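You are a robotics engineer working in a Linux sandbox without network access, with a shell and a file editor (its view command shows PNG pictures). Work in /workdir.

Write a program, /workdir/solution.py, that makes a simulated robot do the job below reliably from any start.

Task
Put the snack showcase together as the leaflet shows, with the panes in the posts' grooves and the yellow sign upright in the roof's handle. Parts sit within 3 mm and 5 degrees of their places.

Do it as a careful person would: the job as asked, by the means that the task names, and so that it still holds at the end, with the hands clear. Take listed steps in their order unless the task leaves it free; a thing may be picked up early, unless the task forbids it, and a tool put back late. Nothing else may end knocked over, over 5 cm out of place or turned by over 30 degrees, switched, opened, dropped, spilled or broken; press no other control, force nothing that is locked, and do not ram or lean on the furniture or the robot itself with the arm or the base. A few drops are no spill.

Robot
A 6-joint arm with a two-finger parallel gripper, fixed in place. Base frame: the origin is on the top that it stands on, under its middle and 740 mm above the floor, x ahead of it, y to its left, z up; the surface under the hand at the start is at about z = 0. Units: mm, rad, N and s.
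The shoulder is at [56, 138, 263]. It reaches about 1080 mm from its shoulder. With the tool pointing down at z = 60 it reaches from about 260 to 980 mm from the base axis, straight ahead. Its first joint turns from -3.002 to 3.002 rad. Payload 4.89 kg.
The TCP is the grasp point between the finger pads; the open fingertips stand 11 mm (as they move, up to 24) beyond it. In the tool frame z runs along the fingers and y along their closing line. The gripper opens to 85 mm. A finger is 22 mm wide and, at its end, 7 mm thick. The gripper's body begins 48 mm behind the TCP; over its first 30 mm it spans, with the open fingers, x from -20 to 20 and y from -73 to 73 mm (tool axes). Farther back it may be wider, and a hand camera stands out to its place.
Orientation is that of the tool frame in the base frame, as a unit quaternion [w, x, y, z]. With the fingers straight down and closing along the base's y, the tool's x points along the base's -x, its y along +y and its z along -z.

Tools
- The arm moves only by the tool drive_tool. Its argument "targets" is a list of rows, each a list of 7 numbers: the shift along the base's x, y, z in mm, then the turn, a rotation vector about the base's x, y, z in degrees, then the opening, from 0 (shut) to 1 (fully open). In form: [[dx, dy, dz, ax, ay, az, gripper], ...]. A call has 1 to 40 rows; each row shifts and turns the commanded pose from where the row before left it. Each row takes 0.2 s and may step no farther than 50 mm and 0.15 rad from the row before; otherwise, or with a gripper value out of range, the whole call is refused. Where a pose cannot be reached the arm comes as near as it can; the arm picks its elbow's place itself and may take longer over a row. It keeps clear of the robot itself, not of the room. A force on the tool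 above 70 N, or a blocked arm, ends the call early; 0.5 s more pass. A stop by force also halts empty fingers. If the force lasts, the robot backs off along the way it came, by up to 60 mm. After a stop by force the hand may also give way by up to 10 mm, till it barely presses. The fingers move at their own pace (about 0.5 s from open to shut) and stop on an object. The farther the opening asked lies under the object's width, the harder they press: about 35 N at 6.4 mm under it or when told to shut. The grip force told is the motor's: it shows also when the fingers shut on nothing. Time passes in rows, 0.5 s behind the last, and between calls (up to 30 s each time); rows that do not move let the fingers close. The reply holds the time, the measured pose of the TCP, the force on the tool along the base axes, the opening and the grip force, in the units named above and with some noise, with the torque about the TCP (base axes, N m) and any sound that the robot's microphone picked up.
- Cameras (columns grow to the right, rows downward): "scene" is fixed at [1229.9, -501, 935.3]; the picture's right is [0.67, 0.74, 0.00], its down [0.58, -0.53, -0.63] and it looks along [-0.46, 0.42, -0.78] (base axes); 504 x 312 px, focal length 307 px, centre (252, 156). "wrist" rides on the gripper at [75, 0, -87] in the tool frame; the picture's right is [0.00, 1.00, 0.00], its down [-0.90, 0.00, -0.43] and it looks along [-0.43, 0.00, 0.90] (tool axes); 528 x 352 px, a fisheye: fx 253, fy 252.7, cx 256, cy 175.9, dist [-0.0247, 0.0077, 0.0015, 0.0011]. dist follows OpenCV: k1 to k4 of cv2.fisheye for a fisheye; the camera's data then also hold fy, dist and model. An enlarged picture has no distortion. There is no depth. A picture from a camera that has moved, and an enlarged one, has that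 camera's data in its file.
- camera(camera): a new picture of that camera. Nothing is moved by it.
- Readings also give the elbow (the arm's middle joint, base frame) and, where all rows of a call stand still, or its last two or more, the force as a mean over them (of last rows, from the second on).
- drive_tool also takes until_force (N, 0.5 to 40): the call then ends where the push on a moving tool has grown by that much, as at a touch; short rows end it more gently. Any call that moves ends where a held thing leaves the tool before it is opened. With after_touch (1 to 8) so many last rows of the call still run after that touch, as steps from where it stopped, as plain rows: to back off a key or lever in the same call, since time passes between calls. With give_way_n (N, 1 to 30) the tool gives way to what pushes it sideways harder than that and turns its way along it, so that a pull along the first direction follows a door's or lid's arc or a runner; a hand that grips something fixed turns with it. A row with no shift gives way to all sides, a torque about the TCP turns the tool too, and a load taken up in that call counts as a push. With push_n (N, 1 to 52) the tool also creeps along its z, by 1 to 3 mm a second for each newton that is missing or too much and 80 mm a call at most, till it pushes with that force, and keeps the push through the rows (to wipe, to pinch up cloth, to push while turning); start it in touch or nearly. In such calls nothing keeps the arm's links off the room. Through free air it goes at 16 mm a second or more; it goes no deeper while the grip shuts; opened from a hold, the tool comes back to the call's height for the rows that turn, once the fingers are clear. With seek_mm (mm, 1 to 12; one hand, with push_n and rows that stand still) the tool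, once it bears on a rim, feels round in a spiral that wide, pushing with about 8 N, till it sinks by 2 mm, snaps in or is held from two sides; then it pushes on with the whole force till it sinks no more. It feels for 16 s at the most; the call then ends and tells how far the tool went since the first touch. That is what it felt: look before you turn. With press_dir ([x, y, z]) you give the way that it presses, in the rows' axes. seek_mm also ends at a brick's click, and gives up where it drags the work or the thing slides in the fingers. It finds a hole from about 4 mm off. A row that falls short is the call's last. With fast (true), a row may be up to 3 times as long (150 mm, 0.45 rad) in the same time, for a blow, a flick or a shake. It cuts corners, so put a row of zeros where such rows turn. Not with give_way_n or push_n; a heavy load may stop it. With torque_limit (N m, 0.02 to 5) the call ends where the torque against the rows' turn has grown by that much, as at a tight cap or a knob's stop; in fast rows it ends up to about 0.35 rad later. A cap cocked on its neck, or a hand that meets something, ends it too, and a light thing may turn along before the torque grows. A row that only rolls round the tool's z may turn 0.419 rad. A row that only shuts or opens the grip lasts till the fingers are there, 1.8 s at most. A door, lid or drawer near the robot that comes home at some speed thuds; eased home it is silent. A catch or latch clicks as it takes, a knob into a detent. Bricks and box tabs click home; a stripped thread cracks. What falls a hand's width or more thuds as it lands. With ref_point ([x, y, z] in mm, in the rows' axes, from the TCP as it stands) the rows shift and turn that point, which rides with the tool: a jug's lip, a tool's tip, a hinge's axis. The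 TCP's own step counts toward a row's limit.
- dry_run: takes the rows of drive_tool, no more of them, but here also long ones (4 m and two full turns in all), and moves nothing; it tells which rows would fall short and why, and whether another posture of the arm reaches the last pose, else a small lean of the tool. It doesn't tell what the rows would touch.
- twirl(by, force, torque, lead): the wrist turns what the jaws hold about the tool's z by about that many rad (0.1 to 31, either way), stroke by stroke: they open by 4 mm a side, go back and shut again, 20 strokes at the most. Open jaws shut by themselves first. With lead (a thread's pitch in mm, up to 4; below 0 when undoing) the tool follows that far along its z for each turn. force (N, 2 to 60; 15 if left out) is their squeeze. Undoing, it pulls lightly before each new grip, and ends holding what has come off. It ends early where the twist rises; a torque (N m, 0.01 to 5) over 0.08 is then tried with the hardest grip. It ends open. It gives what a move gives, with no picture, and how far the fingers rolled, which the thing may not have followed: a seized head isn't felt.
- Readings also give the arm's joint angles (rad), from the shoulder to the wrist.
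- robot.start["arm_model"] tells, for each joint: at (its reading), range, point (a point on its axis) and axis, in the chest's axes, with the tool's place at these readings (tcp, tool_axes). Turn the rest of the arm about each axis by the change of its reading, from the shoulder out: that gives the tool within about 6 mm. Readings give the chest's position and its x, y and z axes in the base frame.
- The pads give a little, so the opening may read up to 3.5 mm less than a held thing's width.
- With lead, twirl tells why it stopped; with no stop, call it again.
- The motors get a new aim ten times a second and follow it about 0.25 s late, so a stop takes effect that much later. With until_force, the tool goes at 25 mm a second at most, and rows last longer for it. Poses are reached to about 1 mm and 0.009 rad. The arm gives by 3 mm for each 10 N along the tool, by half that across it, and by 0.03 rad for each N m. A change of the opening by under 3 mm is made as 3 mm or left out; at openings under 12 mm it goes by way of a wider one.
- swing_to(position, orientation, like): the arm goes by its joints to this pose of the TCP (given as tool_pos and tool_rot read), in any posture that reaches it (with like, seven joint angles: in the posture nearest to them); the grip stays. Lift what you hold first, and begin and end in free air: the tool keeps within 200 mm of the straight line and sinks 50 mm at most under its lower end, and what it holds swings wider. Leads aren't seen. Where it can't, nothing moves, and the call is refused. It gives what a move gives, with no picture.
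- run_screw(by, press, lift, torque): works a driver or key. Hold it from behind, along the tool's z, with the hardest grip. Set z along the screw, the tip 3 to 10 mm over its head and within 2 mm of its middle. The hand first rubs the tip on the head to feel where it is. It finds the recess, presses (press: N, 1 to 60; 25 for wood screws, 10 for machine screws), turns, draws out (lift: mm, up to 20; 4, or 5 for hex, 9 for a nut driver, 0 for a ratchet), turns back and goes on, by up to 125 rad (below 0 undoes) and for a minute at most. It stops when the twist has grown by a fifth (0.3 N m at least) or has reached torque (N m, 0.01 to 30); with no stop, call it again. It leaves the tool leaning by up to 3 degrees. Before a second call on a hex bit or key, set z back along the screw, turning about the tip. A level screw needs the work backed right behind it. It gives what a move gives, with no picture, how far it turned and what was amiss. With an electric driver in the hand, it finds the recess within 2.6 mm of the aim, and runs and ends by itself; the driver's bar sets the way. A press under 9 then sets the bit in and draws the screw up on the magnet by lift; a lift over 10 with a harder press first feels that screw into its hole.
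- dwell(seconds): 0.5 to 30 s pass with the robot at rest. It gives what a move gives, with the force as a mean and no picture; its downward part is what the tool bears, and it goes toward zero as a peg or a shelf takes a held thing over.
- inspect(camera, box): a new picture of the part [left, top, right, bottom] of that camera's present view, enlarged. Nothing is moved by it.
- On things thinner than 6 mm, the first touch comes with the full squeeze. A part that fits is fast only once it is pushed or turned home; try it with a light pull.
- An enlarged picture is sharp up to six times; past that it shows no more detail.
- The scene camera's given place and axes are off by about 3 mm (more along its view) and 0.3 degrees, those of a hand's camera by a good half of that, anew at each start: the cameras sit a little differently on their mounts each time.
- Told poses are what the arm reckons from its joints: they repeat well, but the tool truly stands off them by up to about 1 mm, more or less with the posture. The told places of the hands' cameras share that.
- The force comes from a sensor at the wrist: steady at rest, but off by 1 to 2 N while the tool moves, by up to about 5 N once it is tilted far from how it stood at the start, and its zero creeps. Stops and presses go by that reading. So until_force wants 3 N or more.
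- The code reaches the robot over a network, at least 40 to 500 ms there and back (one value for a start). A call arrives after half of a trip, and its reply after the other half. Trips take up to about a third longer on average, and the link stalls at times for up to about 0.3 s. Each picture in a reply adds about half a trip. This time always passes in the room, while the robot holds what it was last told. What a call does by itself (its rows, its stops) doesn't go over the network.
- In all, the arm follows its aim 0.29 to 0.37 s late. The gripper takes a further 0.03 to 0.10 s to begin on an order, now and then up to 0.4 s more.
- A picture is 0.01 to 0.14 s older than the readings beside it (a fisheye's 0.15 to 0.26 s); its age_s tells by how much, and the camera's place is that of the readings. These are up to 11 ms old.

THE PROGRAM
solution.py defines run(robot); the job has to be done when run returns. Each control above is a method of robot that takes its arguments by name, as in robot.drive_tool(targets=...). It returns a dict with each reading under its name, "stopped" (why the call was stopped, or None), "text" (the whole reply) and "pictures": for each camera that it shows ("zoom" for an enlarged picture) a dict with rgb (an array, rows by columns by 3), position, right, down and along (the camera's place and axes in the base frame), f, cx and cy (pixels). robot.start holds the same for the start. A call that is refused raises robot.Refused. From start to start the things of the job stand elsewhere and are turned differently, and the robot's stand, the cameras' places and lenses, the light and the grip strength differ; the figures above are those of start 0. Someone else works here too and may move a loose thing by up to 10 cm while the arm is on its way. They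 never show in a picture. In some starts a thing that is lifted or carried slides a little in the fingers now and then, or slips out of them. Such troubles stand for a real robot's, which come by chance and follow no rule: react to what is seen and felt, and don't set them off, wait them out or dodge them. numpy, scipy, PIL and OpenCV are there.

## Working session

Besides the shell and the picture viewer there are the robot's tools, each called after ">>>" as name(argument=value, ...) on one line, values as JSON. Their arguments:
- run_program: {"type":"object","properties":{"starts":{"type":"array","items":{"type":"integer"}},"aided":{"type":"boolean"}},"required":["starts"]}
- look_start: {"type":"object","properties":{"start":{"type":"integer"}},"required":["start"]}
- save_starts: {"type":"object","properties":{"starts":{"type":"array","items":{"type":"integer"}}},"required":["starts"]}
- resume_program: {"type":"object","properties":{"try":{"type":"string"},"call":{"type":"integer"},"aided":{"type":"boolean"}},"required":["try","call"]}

Start 0 reads:
t: 0.0
tool_pos: [567.5, 150.3, 295.6]
tool_rot: [0.0, 0.0, 1.0, 0.0]
ft_force: [0.0, 0.0, 0.0]
moment: [0.0, 0.0, 0.0]
finger_gap: 85.3
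gripper_force: 0.1
joint angles: [0.031, 0.115, 0.0, 1.841, 1.957, 1.571, 0.031]
elbow: [108.9, 8.8, 685.0]
chest position: [0.1, 0.0, 263.0]
chest axes: [[1.0, 0.0, 0.0], [0.0, 1.0, 0.0], [0.0, 0.0, 1.0]]
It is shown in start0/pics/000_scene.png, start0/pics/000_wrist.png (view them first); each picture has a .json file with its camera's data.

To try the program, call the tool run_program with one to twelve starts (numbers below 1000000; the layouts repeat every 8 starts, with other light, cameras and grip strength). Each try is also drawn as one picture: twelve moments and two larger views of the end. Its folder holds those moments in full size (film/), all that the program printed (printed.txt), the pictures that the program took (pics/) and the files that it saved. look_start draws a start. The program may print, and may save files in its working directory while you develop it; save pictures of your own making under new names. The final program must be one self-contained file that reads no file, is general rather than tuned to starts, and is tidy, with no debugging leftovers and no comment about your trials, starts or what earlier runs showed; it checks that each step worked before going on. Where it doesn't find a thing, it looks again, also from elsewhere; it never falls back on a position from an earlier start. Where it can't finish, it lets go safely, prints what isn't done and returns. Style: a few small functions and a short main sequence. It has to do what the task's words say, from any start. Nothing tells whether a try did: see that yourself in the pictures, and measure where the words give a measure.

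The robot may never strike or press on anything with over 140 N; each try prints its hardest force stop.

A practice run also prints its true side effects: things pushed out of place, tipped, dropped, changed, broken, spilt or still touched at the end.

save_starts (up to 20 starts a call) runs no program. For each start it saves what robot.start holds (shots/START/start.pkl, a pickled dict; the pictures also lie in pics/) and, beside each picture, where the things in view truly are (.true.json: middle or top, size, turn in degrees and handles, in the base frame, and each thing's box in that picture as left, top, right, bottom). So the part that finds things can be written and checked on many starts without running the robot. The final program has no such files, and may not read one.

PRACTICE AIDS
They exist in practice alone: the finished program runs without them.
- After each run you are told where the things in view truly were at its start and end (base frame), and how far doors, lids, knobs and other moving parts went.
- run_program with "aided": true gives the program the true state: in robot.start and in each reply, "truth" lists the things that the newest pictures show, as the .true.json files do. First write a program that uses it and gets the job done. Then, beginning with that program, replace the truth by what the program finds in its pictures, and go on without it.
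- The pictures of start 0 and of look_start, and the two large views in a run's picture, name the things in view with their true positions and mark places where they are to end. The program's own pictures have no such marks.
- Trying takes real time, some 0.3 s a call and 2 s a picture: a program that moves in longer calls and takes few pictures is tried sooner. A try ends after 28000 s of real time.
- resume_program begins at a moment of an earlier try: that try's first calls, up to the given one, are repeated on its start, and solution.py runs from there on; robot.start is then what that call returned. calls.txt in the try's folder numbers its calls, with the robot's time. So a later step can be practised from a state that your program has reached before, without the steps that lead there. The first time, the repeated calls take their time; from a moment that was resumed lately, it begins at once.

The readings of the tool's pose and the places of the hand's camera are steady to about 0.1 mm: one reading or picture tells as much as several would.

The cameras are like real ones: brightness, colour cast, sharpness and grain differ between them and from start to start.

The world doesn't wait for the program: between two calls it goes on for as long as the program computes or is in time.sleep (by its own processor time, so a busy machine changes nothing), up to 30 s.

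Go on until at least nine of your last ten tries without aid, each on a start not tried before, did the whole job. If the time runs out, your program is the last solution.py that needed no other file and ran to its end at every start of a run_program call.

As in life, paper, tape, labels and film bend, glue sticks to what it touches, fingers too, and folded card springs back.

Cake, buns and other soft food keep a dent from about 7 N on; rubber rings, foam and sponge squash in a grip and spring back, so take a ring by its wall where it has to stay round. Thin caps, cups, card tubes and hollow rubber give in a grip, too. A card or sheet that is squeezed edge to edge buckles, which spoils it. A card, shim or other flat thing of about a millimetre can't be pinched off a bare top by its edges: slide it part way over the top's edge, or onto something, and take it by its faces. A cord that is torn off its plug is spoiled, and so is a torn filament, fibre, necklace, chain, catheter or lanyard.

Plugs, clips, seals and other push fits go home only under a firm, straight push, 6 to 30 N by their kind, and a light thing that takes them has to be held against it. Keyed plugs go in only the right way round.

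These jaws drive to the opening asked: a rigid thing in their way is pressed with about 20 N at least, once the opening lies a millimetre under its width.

```bash
cd /workdir; ls -laR . | head -50; for f in start0/pics/*.json; do echo $f; cat $f; echo; done; nproc; free -g; python3 -c "import cv2, numpy, scipy; print(cv2.__version__, numpy.__version__, scipy.__version__)"
```

```text
.:
total 16
drwxr-xr-x  4 agent agent 4096 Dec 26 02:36 .
drwxr-xr-x 22 root  root  4096 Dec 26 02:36 ..
drwxr-xr-x  2 agent agent 4096 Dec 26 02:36 pics
drwxr-xr-x  3 agent agent 4096 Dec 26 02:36 start0

./pics:
total 8
drwxr-xr-x 2 agent agent 4096 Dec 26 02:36 .
drwxr-xr-x 4 agent agent 4096 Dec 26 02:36 ..

./start0:
total 12
drwxr-xr-x 3 agent agent 4096 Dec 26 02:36 .
drwxr-xr-x 4 agent agent 4096 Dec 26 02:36 ..
drwxr-xr-x 2 agent agent 4096 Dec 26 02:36 pics

./start0/pics:
total 552
drwxr-xr-x 2 agent agent   4096 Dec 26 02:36 .
drwxr-xr-x 3 agent agent   4096 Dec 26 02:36 ..
-rw-r--r-- 1 agent agent    196 Jan  1  1970 000_scene.json
-rw-r--r-- 1 agent agent 244746 Jan  1  1970 000_scene.png
-rw-r--r-- 1 agent agent    267 Jan  1  1970 000_wrist.json
-rw-r--r-- 1 agent agent 299529 Jan  1  1970 000_wrist.png
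start0/pics/000_scene.json
{"position": [1229.9, -501.0, 935.3], "right": [0.6744, 0.7384, 0.0], "down": [0.5761, -0.5262, -0.6255], "along": [-0.4619, 0.4218, -0.7802], "f": 307.3, "cx": 252.0, "cy": 156.0, "age_s": 0.035}
start0/pics/000_wrist.json
{"position": [492.8, 150.2, 382.3], "right": [-0.0007, 1.0, 0.0006], "down": [0.9028, 0.0005, 0.4301], "along": [0.4301, 0.0009, -0.9028], "f": 253.0, "cx": 256.0, "cy": 175.9, "fy": 252.7, "dist": [-0.0247, 0.0077, 0.0015, 0.0011], "model": "fisheye", "age_s": 0.21}
2
               total        used        free      shared  buff/cache   available
Mem:               3           0           3           0           0           3
Swap:              0           0           0
4.12.0 2.3.5 1.16.1
```

View /workdir/start0/pics/000_scene.png

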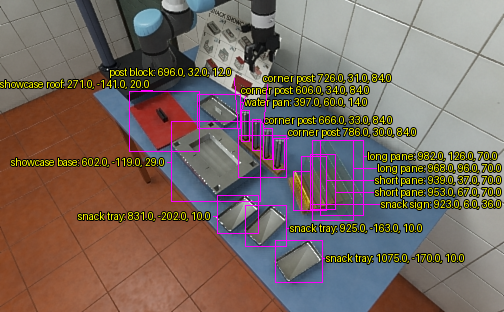

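View /workdir/start0/pics/000_wrist.png

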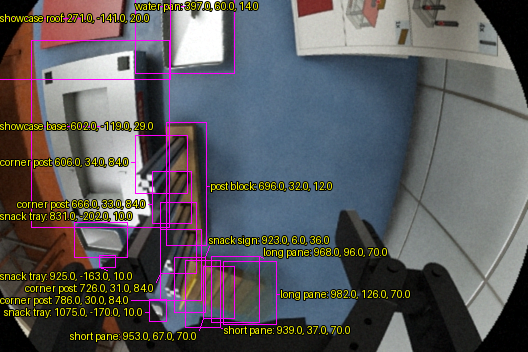

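>>> save_starts(starts=[0,1,2,3,4,5,6,7,8,9,10,11,12,13,14,15])

```text
shots/0: start.pkl, pics/000_scene.true.json, pics/000_wrist.true.json
shots/1: start.pkl, pics/000_scene.true.json, pics/000_wrist.true.json
shots/2: start.pkl, pics/000_scene.true.json, pics/000_wrist.true.json
shots/3: start.pkl, pics/000_scene.true.json, pics/000_wrist.true.json
shots/4: start.pkl, pics/000_scene.true.json, pics/000_wrist.true.json
shots/5: start.pkl, pics/000_scene.true.json, pics/000_wrist.true.json
shots/6: start.pkl, pics/000_scene.true.json, pics/000_wrist.true.json
shots/7: start.pkl, pics/000_scene.true.json, pics/000_wrist.true.json
shots/8: start.pkl, pics/000_scene.true.json, pics/000_wrist.true.json
shots/9: start.pkl, pics/000_scene.true.json, pics/000_wrist.true.json
shots/10: start.pkl, pics/000_scene.true.json, pics/000_wrist.true.json
shots/11: start.pkl, pics/000_scene.true.json, pics/000_wrist.true.json
shots/12: start.pkl, pics/000_scene.true.json, pics/000_wrist.true.json
shots/13: start.pkl, pics/000_scene.true.json, pics/000_wrist.true.json
shots/14: start.pkl, pics/000_scene.true.json, pics/000_wrist.true.json
shots/15: start.pkl, pics/000_scene.true.json, pics/000_wrist.true.json
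```

>>> look_start(start=1)

```text
t: 0.0
tool_pos: [364.4, 303.5, 328.6]
tool_rot: [0.0, 0.0, 1.0, 0.0]
ft_force: [0.0, 0.0, 0.0]
moment: [0.0, 0.0, 0.0]
finger_gap: 85.3
gripper_force: 0.0
joint angles: [0.466, -0.159, 0.0, 2.019, 1.861, 1.571, 0.468]
elbow: [-2.8, -24.1, 682.8]
chest position: [0.1, -0.0, 262.9]
chest axes: [[1.0, 0.0, 0.0], [0.0, 1.0, 0.0], [0.0, 0.0, 1.0]]
pictures: runs/002_start1/pics/000_scene.png, runs/002_start1/pics/000_wrist.png
```

```bash
cd /workdir; cat shots/0/pics/000_scene.true.json; echo; python3 -c "
import pickle
d=pickle.load(open('shots/0/start.pkl','rb'))
for k,v in d.items():
    if k=='pictures':
        for c,p in v.items(): print(c,{a:(b if a!='rgb' else b.shape) for a,b in p.items()})
    else: print(k,v)
"; ls shots/0/pics
```

```text
{"time_s": 0.0, "things": [{"name": "showcase base", "centre": [602.0, -119.0, 29.0], "size": [294.0, 194.0, 57.0], "yaw": -2.0, "tilt": 0, "foot_top_z": [0.0, 57.0], "box": [171, 121, 260, 201]}, {"name": "water pan", "centre": [397.0, 60.0, 14.0], "size": [190.0, 90.0, 28.0], "yaw": 1.0, "tilt": 0, "foot_top_z": [0.0, 28.0], "box": [197, 94, 240, 128]}, {"name": "snack tray", "centre": [831.0, -202.0, 10.0], "size": [72.0, 130.0, 20.0], "yaw": 0.0, "tilt": 0, "foot_top_z": [0.0, 20.0], "box": [217, 195, 258, 233]}, {"name": "snack tray", "centre": [925.0, -163.0, 10.0], "size": [72.0, 130.0, 20.0], "yaw": 3.0, "tilt": 0, "foot_top_z": [0.0, 20.0], "box": [245, 205, 286, 246]}, {"name": "snack tray", "centre": [1075.0, -170.0, 10.0], "size": [72.0, 130.0, 20.0], "yaw": -12.0, "tilt": 0, "foot_top_z": [0.0, 20.0], "box": [275, 240, 322, 282]}, {"name": "corner post", "centre": [606.0, 34.0, 84.0], "size": [20.0, 20.0, 160.0], "yaw": -1.0, "tilt": 0, "foot_top_z": [4.0, 164.0], "box": [241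, 110, 249, 141]}, {"name": "corner post", "centre": [666.0, 33.0, 84.0], "size": [20.0, 20.0, 160.0], "yaw": -1.0, "tilt": 0, "foot_top_z": [4.0, 164.0], "box": [252, 119, 260, 150]}, {"name": "corner post", "centre": [726.0, 31.0, 84.0], "size": [20.0, 20.0, 160.0], "yaw": -1.0, "tilt": 0, "foot_top_z": [4.0, 164.0], "box": [263, 128, 272, 159]}, {"name": "corner post", "centre": [786.0, 30.0, 84.0], "size": [20.0, 20.0, 160.0], "yaw": -1.0, "tilt": 0, "foot_top_z": [4.0, 164.0], "box": [273, 138, 284, 169]}, {"name": "short pane", "centre": [939.0, 37.0, 70.0], "size": [150.0, 4.0, 127.0], "yaw": -26.0, "tilt": 2, "foot_top_z": [6.0, 133.0], "box": [301, 156, 326, 210]}, {"name": "short pane", "centre": [953.0, 67.0, 70.0], "size": [150.0, 4.0, 127.0], "yaw": -26.0, "tilt": 2, "foot_top_z": [6.0, 133.0], "box": [310, 154, 335, 209]}, {"name": "long pane", "centre": [968.0, 96.0, 70.0], "size": [250.0, 4.0, 127.0], "yaw": -26.0, "tilt": 2, "foot_top_z": [6.0, 133.0], "box": [312, 140, 353, 220]}, {"name": "long pane", "centre": [982.0, 126.0, 70.0], "size": [250.0, 4.0, 127.0], "yaw": -26.0, "tilt": 2, "foot_top_z": [6.0, 133.0], "box": [320, 140, 363, 215]}, {"name": "showcase roof", "centre": [271.0, -141.0, 20.0], "size": [292.0, 192.0, 40.0], "yaw": -6.0, "tilt": 0, "foot_top_z": [0.0, 40.0], "box": [129, 91, 199, 151]}, {"name": "snack sign", "centre": [923.0, 6.0, 36.0], "size": [130.0, 3.0, 60.0], "yaw": -26.0, "tilt": 0, "foot_top_z": [6.0, 66.0], "box": [293, 171, 310, 210]}, {"name": "post block", "centre": [696.0, 32.0, 12.0], "size": [230.0, 44.0, 24.0], "yaw": -1.0, "tilt": 0, "foot_top_z": [0.0, 24.0], "box": [238, 135, 286, 177]}]}
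stopped None
text t: 0.0
tool_pos: [567.5, 150.3, 295.6]
tool_rot: [0.0, 0.0, 1.0, 0.0]
ft_force: [0.0, 0.0, 0.0]
moment: [0.0, 0.0, 0.0]
finger_gap: 85.3
gripper_force: 0.1
joint angles: [0.031, 0.115, 0.0, 1.841, 1.957, 1.571, 0.031]
elbow: [108.9, 8.8, 685.0]
chest position: [0.1, 0.0, 263.0]
chest axes: [[1.0, 0.0, 0.0], [0.0, 1.0, 0.0], [0.0, 0.0, 1.0]]
t 0.0
tool_pos [567.5, 150.3, 295.6]
tool_rot [0.0, 0.0, 1.0, 0.0]
ft_force [0.0, 0.0, 0.0]
moment [0.0, 0.0, 0.0]
finger_gap 85.3
gripper_force 0.1
joint angles [0.031, 0.115, 0.0, 1.841, 1.957, 1.571, 0.031]
elbow [108.9, 8.8, 685.0]
chest position [0.1, 0.0, 263.0]
chest axes [[1.0, 0.0, 0.0], [0.0, 1.0, 0.0], [0.0, 0.0, 1.0]]
scene {'position': array([1229.9, -501. ,  935.3]), 'right': array([0.6744, 0.7384, 0.    ]), 'down': array([ 0.5761, -0.5262, -0.6255]), 'along': array([-0.4619,  0.4218, -0.7802]), 'f': 307.3, 'cx': 252.0, 'cy': 156.0, 'age_s': 0.035, 'rgb': (312, 504, 3)}
wrist {'position': array([492.8, 150.2, 382.3]), 'right': array([-7.e-04,  1.e+00,  6.e-04]), 'down': array([9.028e-01, 5.000e-04, 4.301e-01]), 'along': array([ 4.301e-01,  9.000e-04, -9.028e-01]), 'f': 253.0, 'cx': 256.0, 'cy': 175.9, 'fy': 252.7, 'dist': array([-0.0247,  0.0077,  0.0015,  0.0011]), 'model': 'fisheye', 'age_s': 0.21, 'rgb': (352, 528, 3)}
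arm_model {'at': [0.03176, 0.11519, 0.0, 1.8415, 1.95686, 1.5708, 0.03159], 'range': [[-2.96706, 2.96706], [-1.65806, 1.95477], [0.0, 0.0], [0.03491, 2.86234], [-1.15192, 4.76475], [-2.96706, 2.96706], [-3.05433, 3.05433]], 'point': [[60.0, 0.0, 0.0], [55.6, 137.9, 0.0], [55.6, 137.9, 0.0], [108.6, 8.6, 422.2], [471.6, 20.1, 274.6], [467.5, 147.0, 274.6], [567.5, 150.2, 174.6]], 'axis': [[0.0, 0.0, 1.0], [-0.0318, 0.9995, 0.0], [0.0, 0.0, 0.0], [-0.0318, 0.9995, 0.0], [0.0318, -0.9995, 0.0], [-0.9995, -0.0318, 0.0], [0.0, 0.0001, -1.0]], 'slides': [False, False, False, False, False, False, False], 'tcp': [567.5, 150.2, 32.6], 'tool_axes': [[-1.0, -0.0002, 0.0], [-0.0002, 1.0, 0.0001], [0.0, 0.0001, -1.0]]}
000_scene.json
000_scene.png
000_scene.true.json
000_wrist.json
000_wrist.png
000_wrist.true.json
```

View /workdir/runs/002_start1/pics/000_scene.png

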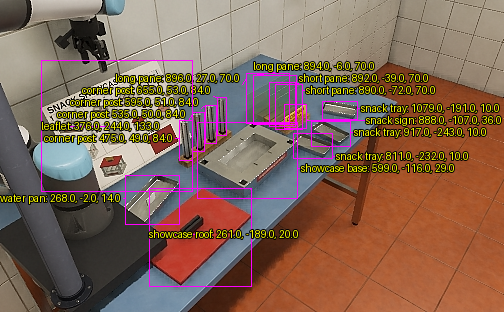

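```bash
cd /workdir; mkdir -p tmp; python3 -c "
import pickle, json, numpy as np, cv2
ims=[];wr=[]
for s in range(16):
    d=pickle.load(open(f'shots/{s}/start.pkl','rb'))
    p=d['pictures']['scene']; w=d['pictures']['wrist']
    print(s,d['tool_pos'],d['tool_rot'],'scene',p['position'],p['along'],p['f'],p['rgb'].shape,'wrist',w['position']-d['tool_pos'],w['along'],w['f'],w['cx'],w['cy'],w.get('dist'),w['rgb'].shape)
    ims.append(cv2.resize(p['rgb'],(756,468),interpolation=cv2.INTER_CUBIC)); wr.append(cv2.resize(w['rgb'],(756,504)))
for n,l in (('scene',ims),('wrist',wr)):
  for k in range(2):
    cv2.imwrite(f'tmp/{n}{k}.png',np.vstack([np.hstack(l[8*k+i:8*k+i+2]) for i in range(0,8,2)])[:,:,::-1])
for s in range(10):
    t={}
    for c in ('scene','wrist'):
        for th in json.load(open(f'shots/{s}/pics/000_{c}.true.json'))['things']:
            t[(th['name'],tuple(th['centre']))]=th
    print('---',s)
    for k,th in t.items(): print(th['name'],th['centre'],th['size'],th['yaw'],th['tilt'],{a:b for a,b in th.items() if a not in ('name','centre','size','yaw','tilt','foot_top_z','box')})
"
```

```text
0 [567.5, 150.3, 295.6] [0.0, 0.0, 1.0, 0.0] scene [1229.9 -501.   935.3] [-0.4619  0.4218 -0.7802] 307.3 (312, 504, 3) wrist [-74.7  -0.1  86.7] [ 4.301e-01  9.000e-04 -9.028e-01] 253.0 256.0 175.9 [-0.0247  0.0077  0.0015  0.0011] (352, 528, 3)
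1 [364.4, 303.5, 328.6] [0.0, 0.0, 1.0, 0.0] scene [-264.3 -829.6  930.7] [ 0.6049  0.4919 -0.6262] 428.6 (312, 504, 3) wrist [-74.8  -0.1  86.7] [ 4.300e-01  8.000e-04 -9.028e-01] 253.0 256.0 175.9 [-0.0247  0.0077  0.0015  0.0011] (352, 528, 3)
2 [380.7, 257.3, 328.1] [0.001, 0.002, 1.0, 0.0] scene [  42.5 -546.7  882. ] [ 0.4814  0.3982 -0.7808] 283.6 (312, 504, 3) wrist [-75.4   0.8  86.5] [ 0.4322 -0.0018 -0.9018] 253.0 256.0 175.9 [-0.0247  0.0077  0.0015  0.0011] (352, 528, 3)
3 [618.7, -156.6, 270.6] [0.0, 0.0, 1.0, 0.001] scene [1629.2 -410.9 1075.8] [-0.633   0.2704 -0.7254] 428.6 (312, 504, 3) wrist [-75.2  -0.3  86.8] [ 4.293e-01  4.000e-04 -9.031e-01] 253.0 256.0 175.9 [-0.0247  0.0077  0.0015  0.0011] (352, 528, 3)
4 [504.5, -275.6, 274.2] [0.001, 0.0, 1.0, 0.0] scene [ 984.7 -690.2 1016.4] [-0.2757  0.439  -0.8551] 361.4 (312, 504, 3) wrist [-75.7   0.1  86.5] [ 4.327e-01 -8.000e-04 -9.016e-01] 253.0 256.0 175.9 [-0.0247  0.0077  0.0015  0.0011] (352, 528, 3)
5 [395.7, -490.6, 269.7] [0.0, 0.0, 1.0, 0.0] scene [1381.6 -527.8 1216.9] [-0.4995  0.2616 -0.8259] 428.6 (312, 504, 3) wrist [-75.1  -0.4  86.7] [ 4.323e-01 -5.000e-04 -9.017e-01] 253.0 256.0 175.9 [-0.0247  0.0077  0.0015  0.0011] (352, 528, 3)
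6 [402.5, -409.2, 278.1] [-0.001, -0.001, 1.0, -0.001] scene [1224.5 -526.3  956.7] [-0.4675  0.3432 -0.8147] 333.0 (312, 504, 3) wrist [-74.7  -0.1  86.8] [ 0.429  -0.0018 -0.9033] 253.0 256.0 175.9 [-0.0247  0.0077  0.0015  0.0011] (352, 528, 3)
7 [567.2, -202.2, 356.2] [-0.001, 0.0, 1.0, 0.0] scene [1652.  -446.  1018.1] [-0.679   0.2552 -0.6883] 426.7 (312, 504, 3) wrist [-74.7  -0.1  86.7] [ 4.291e-01 -1.000e-04 -9.033e-01] 253.0 256.0 175.9 [-0.0247  0.0077  0.0015  0.0011] (352, 528, 3)
8 [441.6, -344.4, 322.5] [0.0, 0.001, 1.0, 0.0] scene [1165.  -417.3 1020.8] [-0.3877  0.315  -0.8663] 329.5 (312, 504, 3) wrist [-75.7   0.1  86.8] [ 4.307e-01  1.000e-04 -9.025e-01] 253.0 256.0 175.9 [-0.0247  0.0077  0.0015  0.0011] (352, 528, 3)
9 [425.2, -123.4, 356.4] [-0.001, 0.0, 1.0, -0.001] scene [1201.7 -556.2  907.8] [-0.4827  0.3986 -0.7798] 313.8 (312, 504, 3) wrist [-74.8   0.4  86.8] [ 0.43   -0.0011 -0.9028] 253.0 256.0 175.9 [-0.0247  0.0077  0.0015  0.0011] (352, 528, 3)
10 [548.7, -265.3, 289.0] [0.0, 0.0, 1.0, 0.0] scene [ 871.6 -493.2 1130.9] [-0.1654  0.2919 -0.942 ] 338.8 (312, 504, 3) wrist [-74.7   0.1  86.7] [ 4.307e-01  2.000e-04 -9.025e-01] 253.0 256.0 175.9 [-0.0247  0.0077  0.0015  0.0011] (352, 528, 3)
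11 [464.3, -132.8, 337.4] [0.0, 0.0, 1.0, 0.0] scene [1345.3 -472.3  822.5] [-0.5505  0.4089 -0.7278] 350.7 (312, 504, 3) wrist [-75.   -0.2  86.9] [ 4.302e-01 -3.000e-04 -9.028e-01] 253.0 256.0 175.9 [-0.0247  0.0077  0.0015  0.0011] (352, 528, 3)
12 [349.4, -444.0, 348.9] [0.0, -0.001, 1.0, 0.0] scene [1261.  -658.7  838.2] [-0.5121  0.45   -0.7316] 351.6 (312, 504, 3) wrist [-75.5  -0.2  87. ] [ 4.318e-01 -6.000e-04 -9.020e-01] 253.0 256.0 175.9 [-0.0247  0.0077  0.0015  0.0011] (352, 528, 3)
13 [458.7, -27.9, 263.7] [0.001, 0.0, 1.0, 0.0] scene [1228.3 -474.6  889. ] [-0.493   0.3549 -0.7943] 316.6 (312, 504, 3) wrist [-74.7   0.   86.8] [ 4.303e-01 -2.000e-04 -9.027e-01] 253.0 256.0 175.9 [-0.0247  0.0077  0.0015  0.0011] (352, 528, 3)
14 [536.7, 14.0, 284.6] [0.0, 0.0, 1.0, 0.0] scene [1316.7 -756.6  710.9] [-0.5633  0.5652 -0.6027] 381.2 (312, 504, 3) wrist [-75.3  -0.3  86.7] [ 4.307e-01 -3.000e-04 -9.025e-01] 253.0 256.0 175.9 [-0.0247  0.0077  0.0015  0.0011] (352, 528, 3)
15 [443.2, -333.8, 345.7] [0.0, 0.0, 1.0, 0.0] scene [1353.9 -327.9  855.1] [-0.6096  0.2082 -0.7649] 299.6 (312, 504, 3) wrist [-75.3  -0.1  86.6] [ 4.285e-01 -7.000e-04 -9.035e-01] 253.0 256.0 175.9 [-0.0247  0.0077  0.0015  0.0011] (352, 528, 3)
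--- 0
showcase base [602.0, -119.0, 29.0] [294.0, 194.0, 57.0] -2.0 0 {}
water pan [397.0, 60.0, 14.0] [190.0, 90.0, 28.0] 1.0 0 {}
snack tray [831.0, -202.0, 10.0] [72.0, 130.0, 20.0] 0.0 0 {}
snack tray [925.0, -163.0, 10.0] [72.0, 130.0, 20.0] 3.0 0 {}
snack tray [1075.0, -170.0, 10.0] [72.0, 130.0, 20.0] -12.0 0 {}
corner post [606.0, 34.0, 84.0] [20.0, 20.0, 160.0] -1.0 0 {}
corner post [666.0, 33.0, 84.0] [20.0, 20.0, 160.0] -1.0 0 {}
corner post [726.0, 31.0, 84.0] [20.0, 20.0, 160.0] -1.0 0 {}
corner post [786.0, 30.0, 84.0] [20.0, 20.0, 160.0] -1.0 0 {}
short pane [939.0, 37.0, 70.0] [150.0, 4.0, 127.0] -26.0 2 {}
short pane [953.0, 67.0, 70.0] [150.0, 4.0, 127.0] -26.0 2 {}
long pane [968.0, 96.0, 70.0] [250.0, 4.0, 127.0] -26.0 2 {}
long pane [982.0, 126.0, 70.0] [250.0, 4.0, 127.0] -26.0 2 {}
showcase roof [271.0, -141.0, 20.0] [292.0, 192.0, 40.0] -6.0 0 {}
snack sign [923.0, 6.0, 36.0] [130.0, 3.0, 60.0] -26.0 0 {}
post block [696.0, 32.0, 12.0] [230.0, 44.0, 24.0] -1.0 0 {}
--- 1
showcase base [599.0, -116.0, 29.0] [294.0, 194.0, 57.0] 2.0 0 {}
water pan [268.0, -2.0, 14.0] [190.0, 90.0, 28.0] 15.0 0 {}
snack tray [811.0, -232.0, 10.0] [72.0, 130.0, 20.0] 6.0 0 {}
snack tray [917.0, -243.0, 10.0] [72.0, 130.0, 20.0] -5.0 0 {}
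snack tray [1079.0, -191.0, 10.0] [72.0, 130.0, 20.0] 19.0 0 {}
corner post [475.0, 49.0, 84.0] [20.0, 20.0, 160.0] 1.0 0 {}
corner post [535.0, 50.0, 84.0] [20.0, 20.0, 160.0] 1.0 0 {}
corner post [595.0, 51.0, 84.0] [20.0, 20.0, 160.0] 1.0 0 {}
corner post [655.0, 53.0, 84.0] [20.0, 20.0, 160.0] 1.0 0 {}
short pane [890.0, -72.0, 70.0] [150.0, 4.0, 127.0] -3.0 2 {}
short pane [892.0, -39.0, 70.0] [150.0, 4.0, 127.0] -3.0 2 {}
long pane [894.0, -6.0, 70.0] [250.0, 4.0, 127.0] -3.0 2 {}
long pane [896.0, 27.0, 70.0] [250.0, 4.0, 127.0] -3.0 2 {}
showcase roof [261.0, -189.0, 20.0] [292.0, 192.0, 40.0] 2.0 0 {}
snack sign [888.0, -107.0, 36.0] [130.0, 3.0, 60.0] -3.0 0 {}
leaflet [376.0, 244.0, 133.0] [420.0, 193.0, 265.0] -2.0 0 {}
--- 2
showcase base [600.0, -129.0, 29.0] [294.0, 194.0, 57.0] 9.0 0 {}
water pan [262.0, -13.0, 14.0] [190.0, 90.0, 28.0] 1.0 0 {}
snack tray [827.0, -242.0, 10.0] [72.0, 130.0, 20.0] 0.0 0 {}
snack tray [931.0, -235.0, 10.0] [72.0, 130.0, 20.0] 1.0 0 {}
snack tray [1066.0, -224.0, 10.0] [72.0, 130.0, 20.0] -11.0 0 {}
corner post [541.0, 53.0, 84.0] [20.0, 20.0, 160.0] -4.0 0 {}
corner post [601.0, 49.0, 84.0] [20.0, 20.0, 160.0] -4.0 0 {}
corner post [661.0, 45.0, 84.0] [20.0, 20.0, 160.0] -4.0 0 {}
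corner post [721.0, 42.0, 84.0] [20.0, 20.0, 160.0] -4.0 0 {}
short pane [958.0, -55.0, 70.0] [150.0, 4.0, 127.0] -9.0 2 {}
short pane [963.0, -22.0, 70.0] [150.0, 4.0, 127.0] -9.0 2 {}
long pane [968.0, 11.0, 70.0] [250.0, 4.0, 127.0] -9.0 2 {}
long pane [973.0, 43.0, 70.0] [250.0, 4.0, 127.0] -9.0 2 {}
showcase roof [271.0, -184.0, 20.0] [292.0, 192.0, 40.0] 2.0 0 {}
snack sign [953.0, -89.0, 36.0] [130.0, 3.0, 60.0] -9.0 0 {}
leaflet [318.0, 222.0, 133.0] [420.0, 193.0, 265.0] -6.0 0 {}
--- 3
showcase base [613.0, -68.0, 29.0] [294.0, 194.0, 57.0] 0.0 0 {}
water pan [319.0, 50.0, 14.0] [190.0, 90.0, 28.0] 6.0 0 {}
snack tray [816.0, -170.0, 10.0] [72.0, 130.0, 20.0] 1.0 0 {}
snack tray [916.0, -184.0, 10.0] [72.0, 130.0, 20.0] -4.0 0 {}
snack tray [1031.0, -201.0, 10.0] [72.0, 130.0, 20.0] -8.0 0 {}
corner post [578.0, 91.0, 84.0] [20.0, 20.0, 160.0] 1.0 0 {}
corner post [638.0, 93.0, 84.0] [20.0, 20.0, 160.0] 1.0 0 {}
corner post [698.0, 94.0, 84.0] [20.0, 20.0, 160.0] 1.0 0 {}
corner post [758.0, 95.0, 84.0] [20.0, 20.0, 160.0] 1.0 0 {}
short pane [943.0, 21.0, 70.0] [150.0, 4.0, 127.0] -31.0 2 {}
short pane [959.0, 49.0, 70.0] [150.0, 4.0, 127.0] -31.0 2 {}
long pane [976.0, 78.0, 70.0] [250.0, 4.0, 127.0] -31.0 2 {}
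long pane [993.0, 106.0, 70.0] [250.0, 4.0, 127.0] -31.0 2 {}
showcase roof [254.0, -162.0, 20.0] [292.0, 192.0, 40.0] 0.0 0 {}
snack sign [925.0, -9.0, 36.0] [130.0, 3.0, 60.0] -31.0 0 {}
post block [668.0, 93.0, 12.0] [230.0, 44.0, 24.0] 1.0 0 {}
--- 4
showcase base [592.0, -176.0, 29.0] [294.0, 194.0, 57.0] -9.0 0 {}
water pan [298.0, -34.0, 14.0] [190.0, 90.0, 28.0] -6.0 0 {}
snack tray [816.0, -262.0, 10.0] [72.0, 130.0, 20.0] -5.0 0 {}
snack tray [915.0, -306.0, 10.0] [72.0, 130.0, 20.0] 1.0 0 {}
snack tray [1040.0, -283.0, 10.0] [72.0, 130.0, 20.0] 22.0 0 {}
corner post [576.0, 28.0, 84.0] [20.0, 20.0, 160.0] -3.0 0 {}
corner post [636.0, 25.0, 84.0] [20.0, 20.0, 160.0] -3.0 0 {}
corner post [696.0, 21.0, 84.0] [20.0, 20.0, 160.0] -3.0 0 {}
corner post [756.0, 18.0, 84.0] [20.0, 20.0, 160.0] -3.0 0 {}
short pane [917.0, -45.0, 70.0] [150.0, 4.0, 127.0] -19.0 2 {}
short pane [927.0, -14.0, 70.0] [150.0, 4.0, 127.0] -19.0 2 {}
long pane [938.0, 18.0, 70.0] [250.0, 4.0, 127.0] -19.0 2 {}
long pane [948.0, 49.0, 70.0] [250.0, 4.0, 127.0] -19.0 2 {}
showcase roof [254.0, -238.0, 20.0] [292.0, 192.0, 40.0] 6.0 0 {}
snack sign [906.0, -78.0, 36.0] [130.0, 3.0, 60.0] -19.0 0 {}
post block [666.0, 23.0, 12.0] [230.0, 44.0, 24.0] -3.0 0 {}
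--- 5
showcase base [605.0, -151.0, 29.0] [294.0, 194.0, 57.0] 4.0 0 {}
water pan [283.0, -17.0, 14.0] [190.0, 90.0, 28.0] 0.0 0 {}
snack tray [822.0, -222.0, 10.0] [72.0, 130.0, 20.0] -9.0 0 {}
snack tray [926.0, -222.0, 10.0] [72.0, 130.0, 20.0] 1.0 0 {}
snack tray [1054.0, -192.0, 10.0] [72.0, 130.0, 20.0] -1.0 0 {}
corner post [450.0, 43.0, 84.0] [20.0, 20.0, 160.0] -12.0 0 {}
corner post [508.0, 30.0, 84.0] [20.0, 20.0, 160.0] -12.0 0 {}
corner post [567.0, 18.0, 84.0] [20.0, 20.0, 160.0] -12.0 0 {}
corner post [626.0, 6.0, 84.0] [20.0, 20.0, 160.0] -12.0 0 {}
short pane [937.0, -17.0, 70.0] [150.0, 4.0, 127.0] 14.0 2 {}
short pane [929.0, 15.0, 70.0] [150.0, 4.0, 127.0] 14.0 2 {}
long pane [921.0, 47.0, 70.0] [250.0, 4.0, 127.0] 14.0 2 {}
long pane [914.0, 79.0, 70.0] [250.0, 4.0, 127.0] 14.0 2 {}
showcase roof [243.0, -205.0, 20.0] [292.0, 192.0, 40.0] 4.0 0 {}
snack sign [945.0, -51.0, 36.0] [130.0, 3.0, 60.0] 14.0 0 {}
--- 6
showcase base [604.0, -165.0, 29.0] [294.0, 194.0, 57.0] 4.0 0 {}
water pan [295.0, -12.0, 14.0] [190.0, 90.0, 28.0] 19.0 0 {}
snack tray [819.0, -289.0, 10.0] [72.0, 130.0, 20.0] 6.0 0 {}
snack tray [927.0, -295.0, 10.0] [72.0, 130.0, 20.0] -6.0 0 {}
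snack tray [1055.0, -252.0, 10.0] [72.0, 130.0, 20.0] -13.0 0 {}
corner post [446.0, -16.0, 84.0] [20.0, 20.0, 160.0] 7.0 0 {}
corner post [506.0, -9.0, 84.0] [20.0, 20.0, 160.0] 7.0 0 {}
corner post [565.0, -2.0, 84.0] [20.0, 20.0, 160.0] 7.0 0 {}
corner post [625.0, 5.0, 84.0] [20.0, 20.0, 160.0] 7.0 0 {}
short pane [860.0, -37.0, 70.0] [150.0, 4.0, 127.0] -25.0 2 {}
short pane [874.0, -7.0, 70.0] [150.0, 4.0, 127.0] -25.0 2 {}
long pane [888.0, 23.0, 70.0] [250.0, 4.0, 127.0] -25.0 2 {}
long pane [901.0, 53.0, 70.0] [250.0, 4.0, 127.0] -25.0 2 {}
showcase roof [283.0, -220.0, 20.0] [292.0, 192.0, 40.0] 0.0 0 {}
snack sign [846.0, -69.0, 36.0] [130.0, 3.0, 60.0] -25.0 0 {}
--- 7
showcase base [596.0, -165.0, 29.0] [294.0, 194.0, 57.0] -9.0 0 {}
water pan [247.0, -17.0, 14.0] [190.0, 90.0, 28.0] -21.0 0 {}
snack tray [822.0, -174.0, 10.0] [72.0, 130.0, 20.0] -2.0 0 {}
snack tray [920.0, -222.0, 10.0] [72.0, 130.0, 20.0] 6.0 0 {}
snack tray [1079.0, -201.0, 10.0] [72.0, 130.0, 20.0] 12.0 0 {}
corner post [522.0, 20.0, 84.0] [20.0, 20.0, 160.0] 8.0 0 {}
corner post [582.0, 28.0, 84.0] [20.0, 20.0, 160.0] 8.0 0 {}
corner post [641.0, 36.0, 84.0] [20.0, 20.0, 160.0] 8.0 0 {}
corner post [701.0, 45.0, 84.0] [20.0, 20.0, 160.0] 8.0 0 {}
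short pane [913.0, 29.0, 70.0] [150.0, 4.0, 127.0] 35.0 2 {}
short pane [894.0, 56.0, 70.0] [150.0, 4.0, 127.0] 35.0 2 {}
long pane [875.0, 83.0, 70.0] [250.0, 4.0, 127.0] 35.0 2 {}
long pane [856.0, 110.0, 70.0] [250.0, 4.0, 127.0] 35.0 2 {}
showcase roof [266.0, -212.0, 20.0] [292.0, 192.0, 40.0] 1.0 0 {}
snack sign [933.0, 0.0, 36.0] [130.0, 3.0, 60.0] 35.0 0 {}
post block [611.0, 32.0, 12.0] [230.0, 44.0, 24.0] 8.0 0 {}
--- 8
showcase base [602.0, -119.0, 29.0] [294.0, 194.0, 57.0] -2.0 0 {}
water pan [397.0, 60.0, 14.0] [190.0, 90.0, 28.0] 1.0 0 {}
snack tray [831.0, -202.0, 10.0] [72.0, 130.0, 20.0] 0.0 0 {}
snack tray [925.0, -163.0, 10.0] [72.0, 130.0, 20.0] 3.0 0 {}
snack tray [1075.0, -170.0, 10.0] [72.0, 130.0, 20.0] -12.0 0 {}
corner post [606.0, 34.0, 84.0] [20.0, 20.0, 160.0] -1.0 0 {}
corner post [666.0, 33.0, 84.0] [20.0, 20.0, 160.0] -1.0 0 {}
corner post [726.0, 31.0, 84.0] [20.0, 20.0, 160.0] -1.0 0 {}
corner post [786.0, 30.0, 84.0] [20.0, 20.0, 160.0] -1.0 0 {}
short pane [939.0, 37.0, 70.0] [150.0, 4.0, 127.0] -26.0 2 {}
short pane [953.0, 67.0, 70.0] [150.0, 4.0, 127.0] -26.0 2 {}
long pane [968.0, 96.0, 70.0] [250.0, 4.0, 127.0] -26.0 2 {}
long pane [982.0, 126.0, 70.0] [250.0, 4.0, 127.0] -26.0 2 {}
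showcase roof [271.0, -141.0, 20.0] [292.0, 192.0, 40.0] -6.0 0 {}
snack sign [923.0, 6.0, 36.0] [130.0, 3.0, 60.0] -26.0 0 {}
--- 9
showcase base [599.0, -116.0, 29.0] [294.0, 194.0, 57.0] 2.0 0 {}
water pan [268.0, -2.0, 14.0] [190.0, 90.0, 28.0] 15.0 0 {}
snack tray [811.0, -232.0, 10.0] [72.0, 130.0, 20.0] 6.0 0 {}
snack tray [917.0, -243.0, 10.0] [72.0, 130.0, 20.0] -5.0 0 {}
snack tray [1079.0, -191.0, 10.0] [72.0, 130.0, 20.0] 19.0 0 {}
corner post [475.0, 49.0, 84.0] [20.0, 20.0, 160.0] 1.0 0 {}
corner post [535.0, 50.0, 84.0] [20.0, 20.0, 160.0] 1.0 0 {}
corner post [595.0, 51.0, 84.0] [20.0, 20.0, 160.0] 1.0 0 {}
corner post [655.0, 53.0, 84.0] [20.0, 20.0, 160.0] 1.0 0 {}
short pane [890.0, -72.0, 70.0] [150.0, 4.0, 127.0] -3.0 2 {}
short pane [892.0, -39.0, 70.0] [150.0, 4.0, 127.0] -3.0 2 {}
long pane [894.0, -6.0, 70.0] [250.0, 4.0, 127.0] -3.0 2 {}
long pane [896.0, 27.0, 70.0] [250.0, 4.0, 127.0] -3.0 2 {}
showcase roof [261.0, -189.0, 20.0] [292.0, 192.0, 40.0] 2.0 0 {}
snack sign [888.0, -107.0, 36.0] [130.0, 3.0, 60.0] -3.0 0 {}
post block [565.0, 51.0, 12.0] [230.0, 44.0, 24.0] 1.0 0 {}
```

View /workdir/tmp/scene0.png

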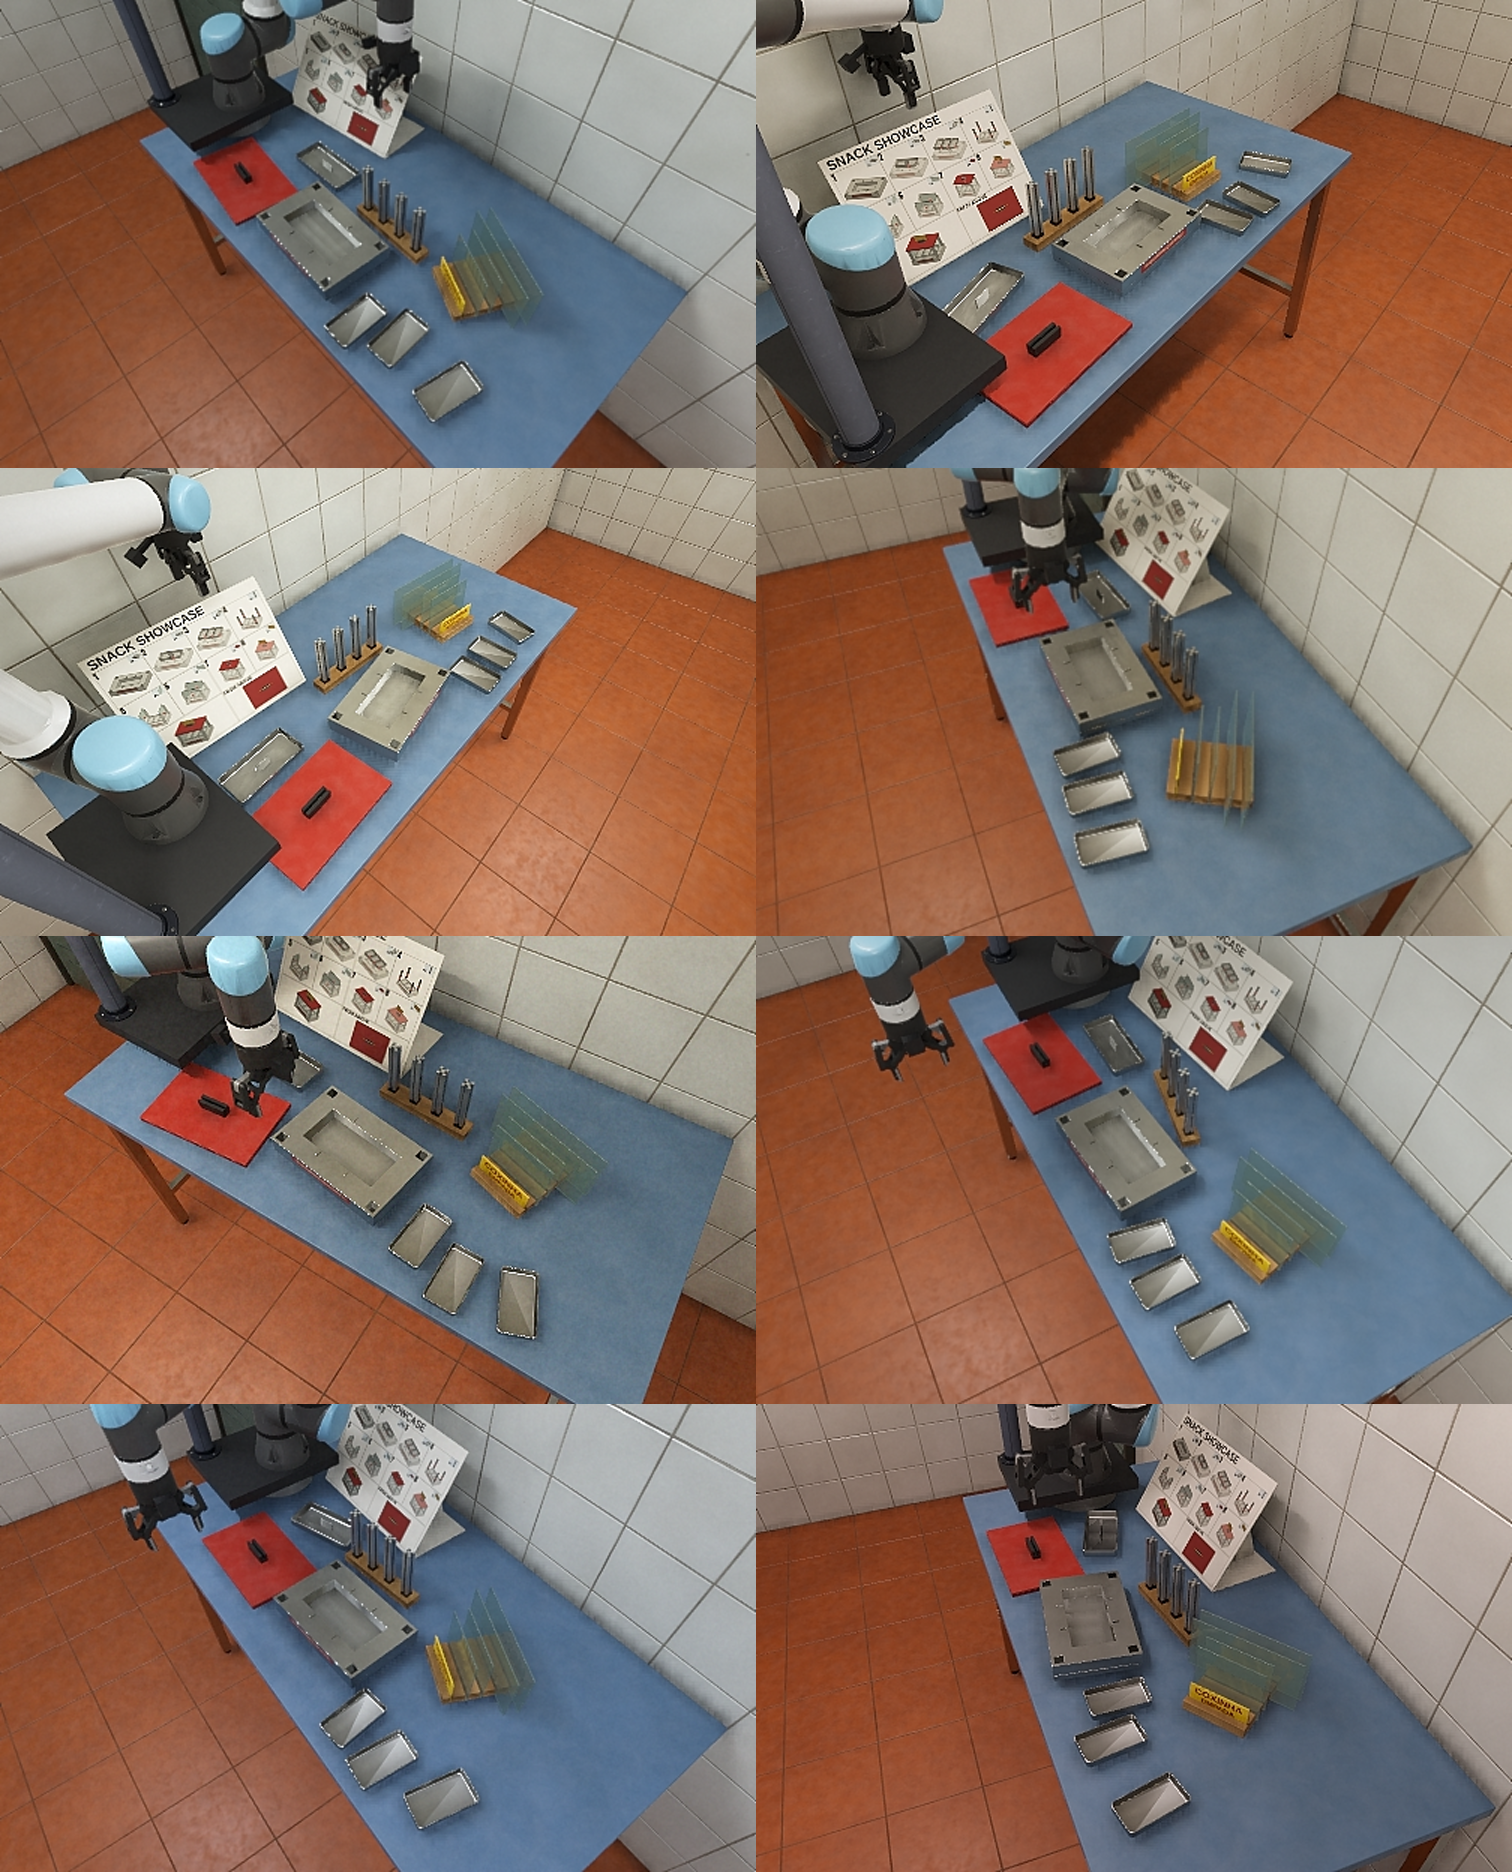

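```bash
cd /workdir; cat > lib_explore.py <<'EOF'
import numpy as np, cv2, pickle
from scipy.spatial.transform import Rotation as Rot
def qR(q): return Rot.from_quat([q[1],q[2],q[3],q[0]])
def down(yaw=0., tilt=0.):
    return Rot.from_euler('z',yaw,degrees=True)*Rot.from_euler('y',-tilt,degrees=True)*qR([0,0,1,0])
class Arm:
    def __init__(s,robot):
        s.r=robot; s.last=robot.start; s.p=np.array(robot.start['tool_pos'],float); s.R=qR(robot.start['tool_rot']); s.g=1.0
    def go(s,p=None,R=None,g=None,step=45,**kw):
        p=s.p if p is None else np.array(p,float); R=s.R if R is None else R; g=s.g if g is None else g
        rv=(R*s.R.inv()).as_rotvec(); d=p-s.p
        n=int(max(1,np.ceil(np.linalg.norm(d)/step),np.ceil(np.linalg.norm(rv)/0.14)))
        rows=[[*map(float,d/n),*map(float,np.degrees(rv)/n),float(g)]]*n
        for i in range(0,n,40):
            s.last=s.r.drive_tool(targets=rows[i:i+40],**kw)
        s.p,s.R,s.g=p,R,g
        if s.last['stopped']: print('STOP',s.last['text'])
        return s.last
def save(name,rep):
    pickle.dump(rep,open(name+'.pkl','wb'))
EOF
cat lib_explore.py > solution.py; cat >> solution.py <<'EOF'
def run(robot):
    a=Arm(robot)
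    r=robot.inspect(camera='scene',box=[35,55,195,195]); print(r['text']); print({k:(v if k!='rgb' else v.shape) for k,v in r['pictures']['zoom'].items()})
    r=a.go([376,0,330],down(90,0)); print(r['text'], r.keys(), r['pictures'].keys())
    r=a.go([376,60,260],down(90,20)); print(r['text'])
    r=robot.camera(camera='wrist'); save('leaf',r); print(r['text'])
    r=robot.inspect(camera='wrist',box=[80,20,264,180]); print({k:(v if k!='rgb' else v.shape) for k,v in r['pictures']['zoom'].items()})
    r=robot.inspect(camera='wrist',box=[250,20,434,180])
    r=robot.inspect(camera='wrist',box=[80,140,264,300])
    r=robot.inspect(camera='wrist',box=[250,140,434,300])
    print(robot.dry_run(targets=[[700,-250,-240,0,0,0,1]])['text'])
EOF
```

```text
(no output)
```

>>> run_program(starts=[1], aided=true)

```text
start 1: the program ran to its end; ended at 7 s after 9 calls; force stops 0; side effects: none; picture: runs/003_start1/film.png
truly, at the start (base frame, mm): showcase base middle [599.0, -116.0, 29.0], turned 2.0 degrees; water pan middle [268.0, -2.0, 14.0], turned 15.0 degrees; snack tray middle [811.0, -232.0, 10.0], turned 6.0 degrees; snack tray middle [917.0, -243.0, 10.0], turned -5.0 degrees; snack tray middle [1079.0, -191.0, 10.0], turned 19.0 degrees; corner post middle [475.0, 49.0, 84.0], turned 1.0 degrees; corner post middle [535.0, 50.0, 84.0], turned 1.0 degrees; corner post middle [595.0, 51.0, 84.0], turned 1.0 degrees; corner post middle [655.0, 53.0, 84.0], turned 1.0 degrees; short pane middle [890.0, -72.0, 70.0], turned -3.0 degrees; short pane middle [892.0, -39.0, 70.0], turned -3.0 degrees; long pane middle [894.0, -6.0, 70.0], turned -3.0 degrees; long pane middle [896.0, 27.0, 70.0], turned -3.0 degrees; showcase roof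 middle [261.0, -189.0, 20.0], turned 2.0 degrees; snack sign middle [888.0, -107.0, 36.0], turned -3.0 degrees; leaflet middle [376.0, 244.0, 133.0], turned -2.0 degrees
truly, at the end (base frame, mm): showcase base middle [599.0, -116.0, 29.0], turned 2.0 degrees; water pan middle [268.0, -2.0, 14.0], turned 15.0 degrees; snack tray middle [811.0, -232.0, 10.0], turned 6.0 degrees; snack tray middle [917.0, -243.0, 10.0], turned -5.0 degrees; snack tray middle [1079.0, -191.0, 10.0], turned 19.0 degrees; corner post middle [475.0, 49.0, 84.0], turned 1.0 degrees; corner post middle [535.0, 50.0, 84.0], turned 1.0 degrees; corner post middle [595.0, 51.0, 84.0], turned 1.0 degrees; corner post middle [655.0, 53.0, 84.0], turned 1.0 degrees; short pane middle [890.0, -72.0, 70.0], turned -3.0 degrees; short pane middle [892.0, -39.0, 70.0], turned -3.0 degrees; long pane middle [894.0, -6.0, 70.0], turned -3.0 degrees; long pane middle [896.0, 27.0, 70.0], turned -3.0 degrees; showcase roof middle [261.0, -189.0, 20.0], turned 2.0 degrees; snack sign middle [888.0, -107.0, 36.0], turned -3.0 degrees; leaflet middle [376.0, 244.0, 133.0], turned -2.0 degrees
2.23 times; it has an f, cx and cy of its own
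{'position': array([-264.3, -829.6,  930.7]), 'right': array([ 0.6309, -0.7758,  0.    ]), 'down': array([-0.4858, -0.3951, -0.7797]), 'along': array([ 0.6049,  0.4919, -0.6262]), 'f': 955.2, 'cx': 557.3, 'cy': 225.1, 'age_s': 0.053, 'rgb': (312, 504, 3)}
t: 3.6
tool_pos: [376.1, -0.1, 329.7]
tool_rot: [0.0, -0.706, 0.708, 0.0]
ft_force: [0.1, -0.3, 0.1]
moment: [0.03, 0.03, 0.01]
finger_gap: 85.3
gripper_force: 0.1
joint angles: [-0.438, -0.49, 0.0, 2.231, 1.742, 1.571, -2.007]
elbow: [-117.9, 91.1, 637.9]
joints allow a turn about the tool's z of: [5.061, -1.047]
chest position: [0.1, -0.0, 262.9]
chest axes: [[1.0, -0.0001, 0.0], [0.0001, 1.0, 0.0], [0.0, 0.0, 1.0]] dict_keys(['stopped', 'text', 't', 'tool_pos', 'tool_rot', 'ft_force', 'moment', 'finger_gap', 'gripper_force', 'joint angles', 'elbow', "joints allow a turn about the tool's z of", 'chest position', 'chest axes', 'truth', 'pictures']) dict_keys([])
t: 5.0
tool_pos: [376.3, 60.3, 260.4]
tool_rot: [0.12, -0.696, 0.697, 0.122]
ft_force: [0.2, -1.0, 1.1]
moment: [0.08, 0.04, 0.0]
finger_gap: 85.3
gripper_force: 0.1
joint angles: [-0.503, -0.422, 0.0, 2.374, 1.777, 1.272, -2.1]
elbow: [-88.8, 89.9, 650.8]
joints allow a turn about the tool's z of: [5.061, -0.873]
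chest position: [0.1, -0.0, 262.9]
chest axes: [[1.0, 0.0, 0.0], [0.0, 1.0, 0.0], [0.0, 0.0, 1.0]]
taken
{'position': array([376.5, -40.2, 316.4]), 'right': array([-1.0e+00, -5.0e-04,  2.6e-03]), 'down': array([0.0015, 0.7036, 0.7106]), 'along': array([-0.0022,  0.7106, -0.7036]), 'f': 494.4, 'cx': 509.6, 'cy': 485.0, 'age_s': 0.251, 'rgb': (528, 528, 3)}
would fall short: row 1 (row 1: joint 3 at its end (1 is at the shoulder); short by 134.0 mm and 0.0 rad; no clear posture reaches the last pose from here)
```

```bash
cd /workdir; ls -R runs/003_start1 | head -60; cat runs/003_start1/calls.txt
```

```text
runs/003_start1:
calls.txt
film
film.png
leaf.pkl
pics
printed.txt
solution.py

runs/003_start1/film:
00_0s.png
01_0s.png
02_0s.png
03_5s.png
04_5s.png
05_5s.png
06_5s.png
07_5s.png
08_5s.png
09_7s.png
10_7s.png
11_7s.png

runs/003_start1/pics:
000_scene.json
000_scene.png
000_wrist.json
000_wrist.png
001_zoom.json
001_zoom.png
005_wrist.json
005_wrist.png
006_zoom.json
006_zoom.png
007_zoom.json
007_zoom.png
008_zoom.json
008_zoom.png
009_zoom.json
009_zoom.png
1 0.2 s inspect
2 3.6 s drive_tool
3 5.0 s drive_tool
4 5.3 s camera
5 5.5 s inspect
6 5.8 s inspect
7 6.0 s inspect
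8 6.3 s inspect
9 6.7 s dry_run
```

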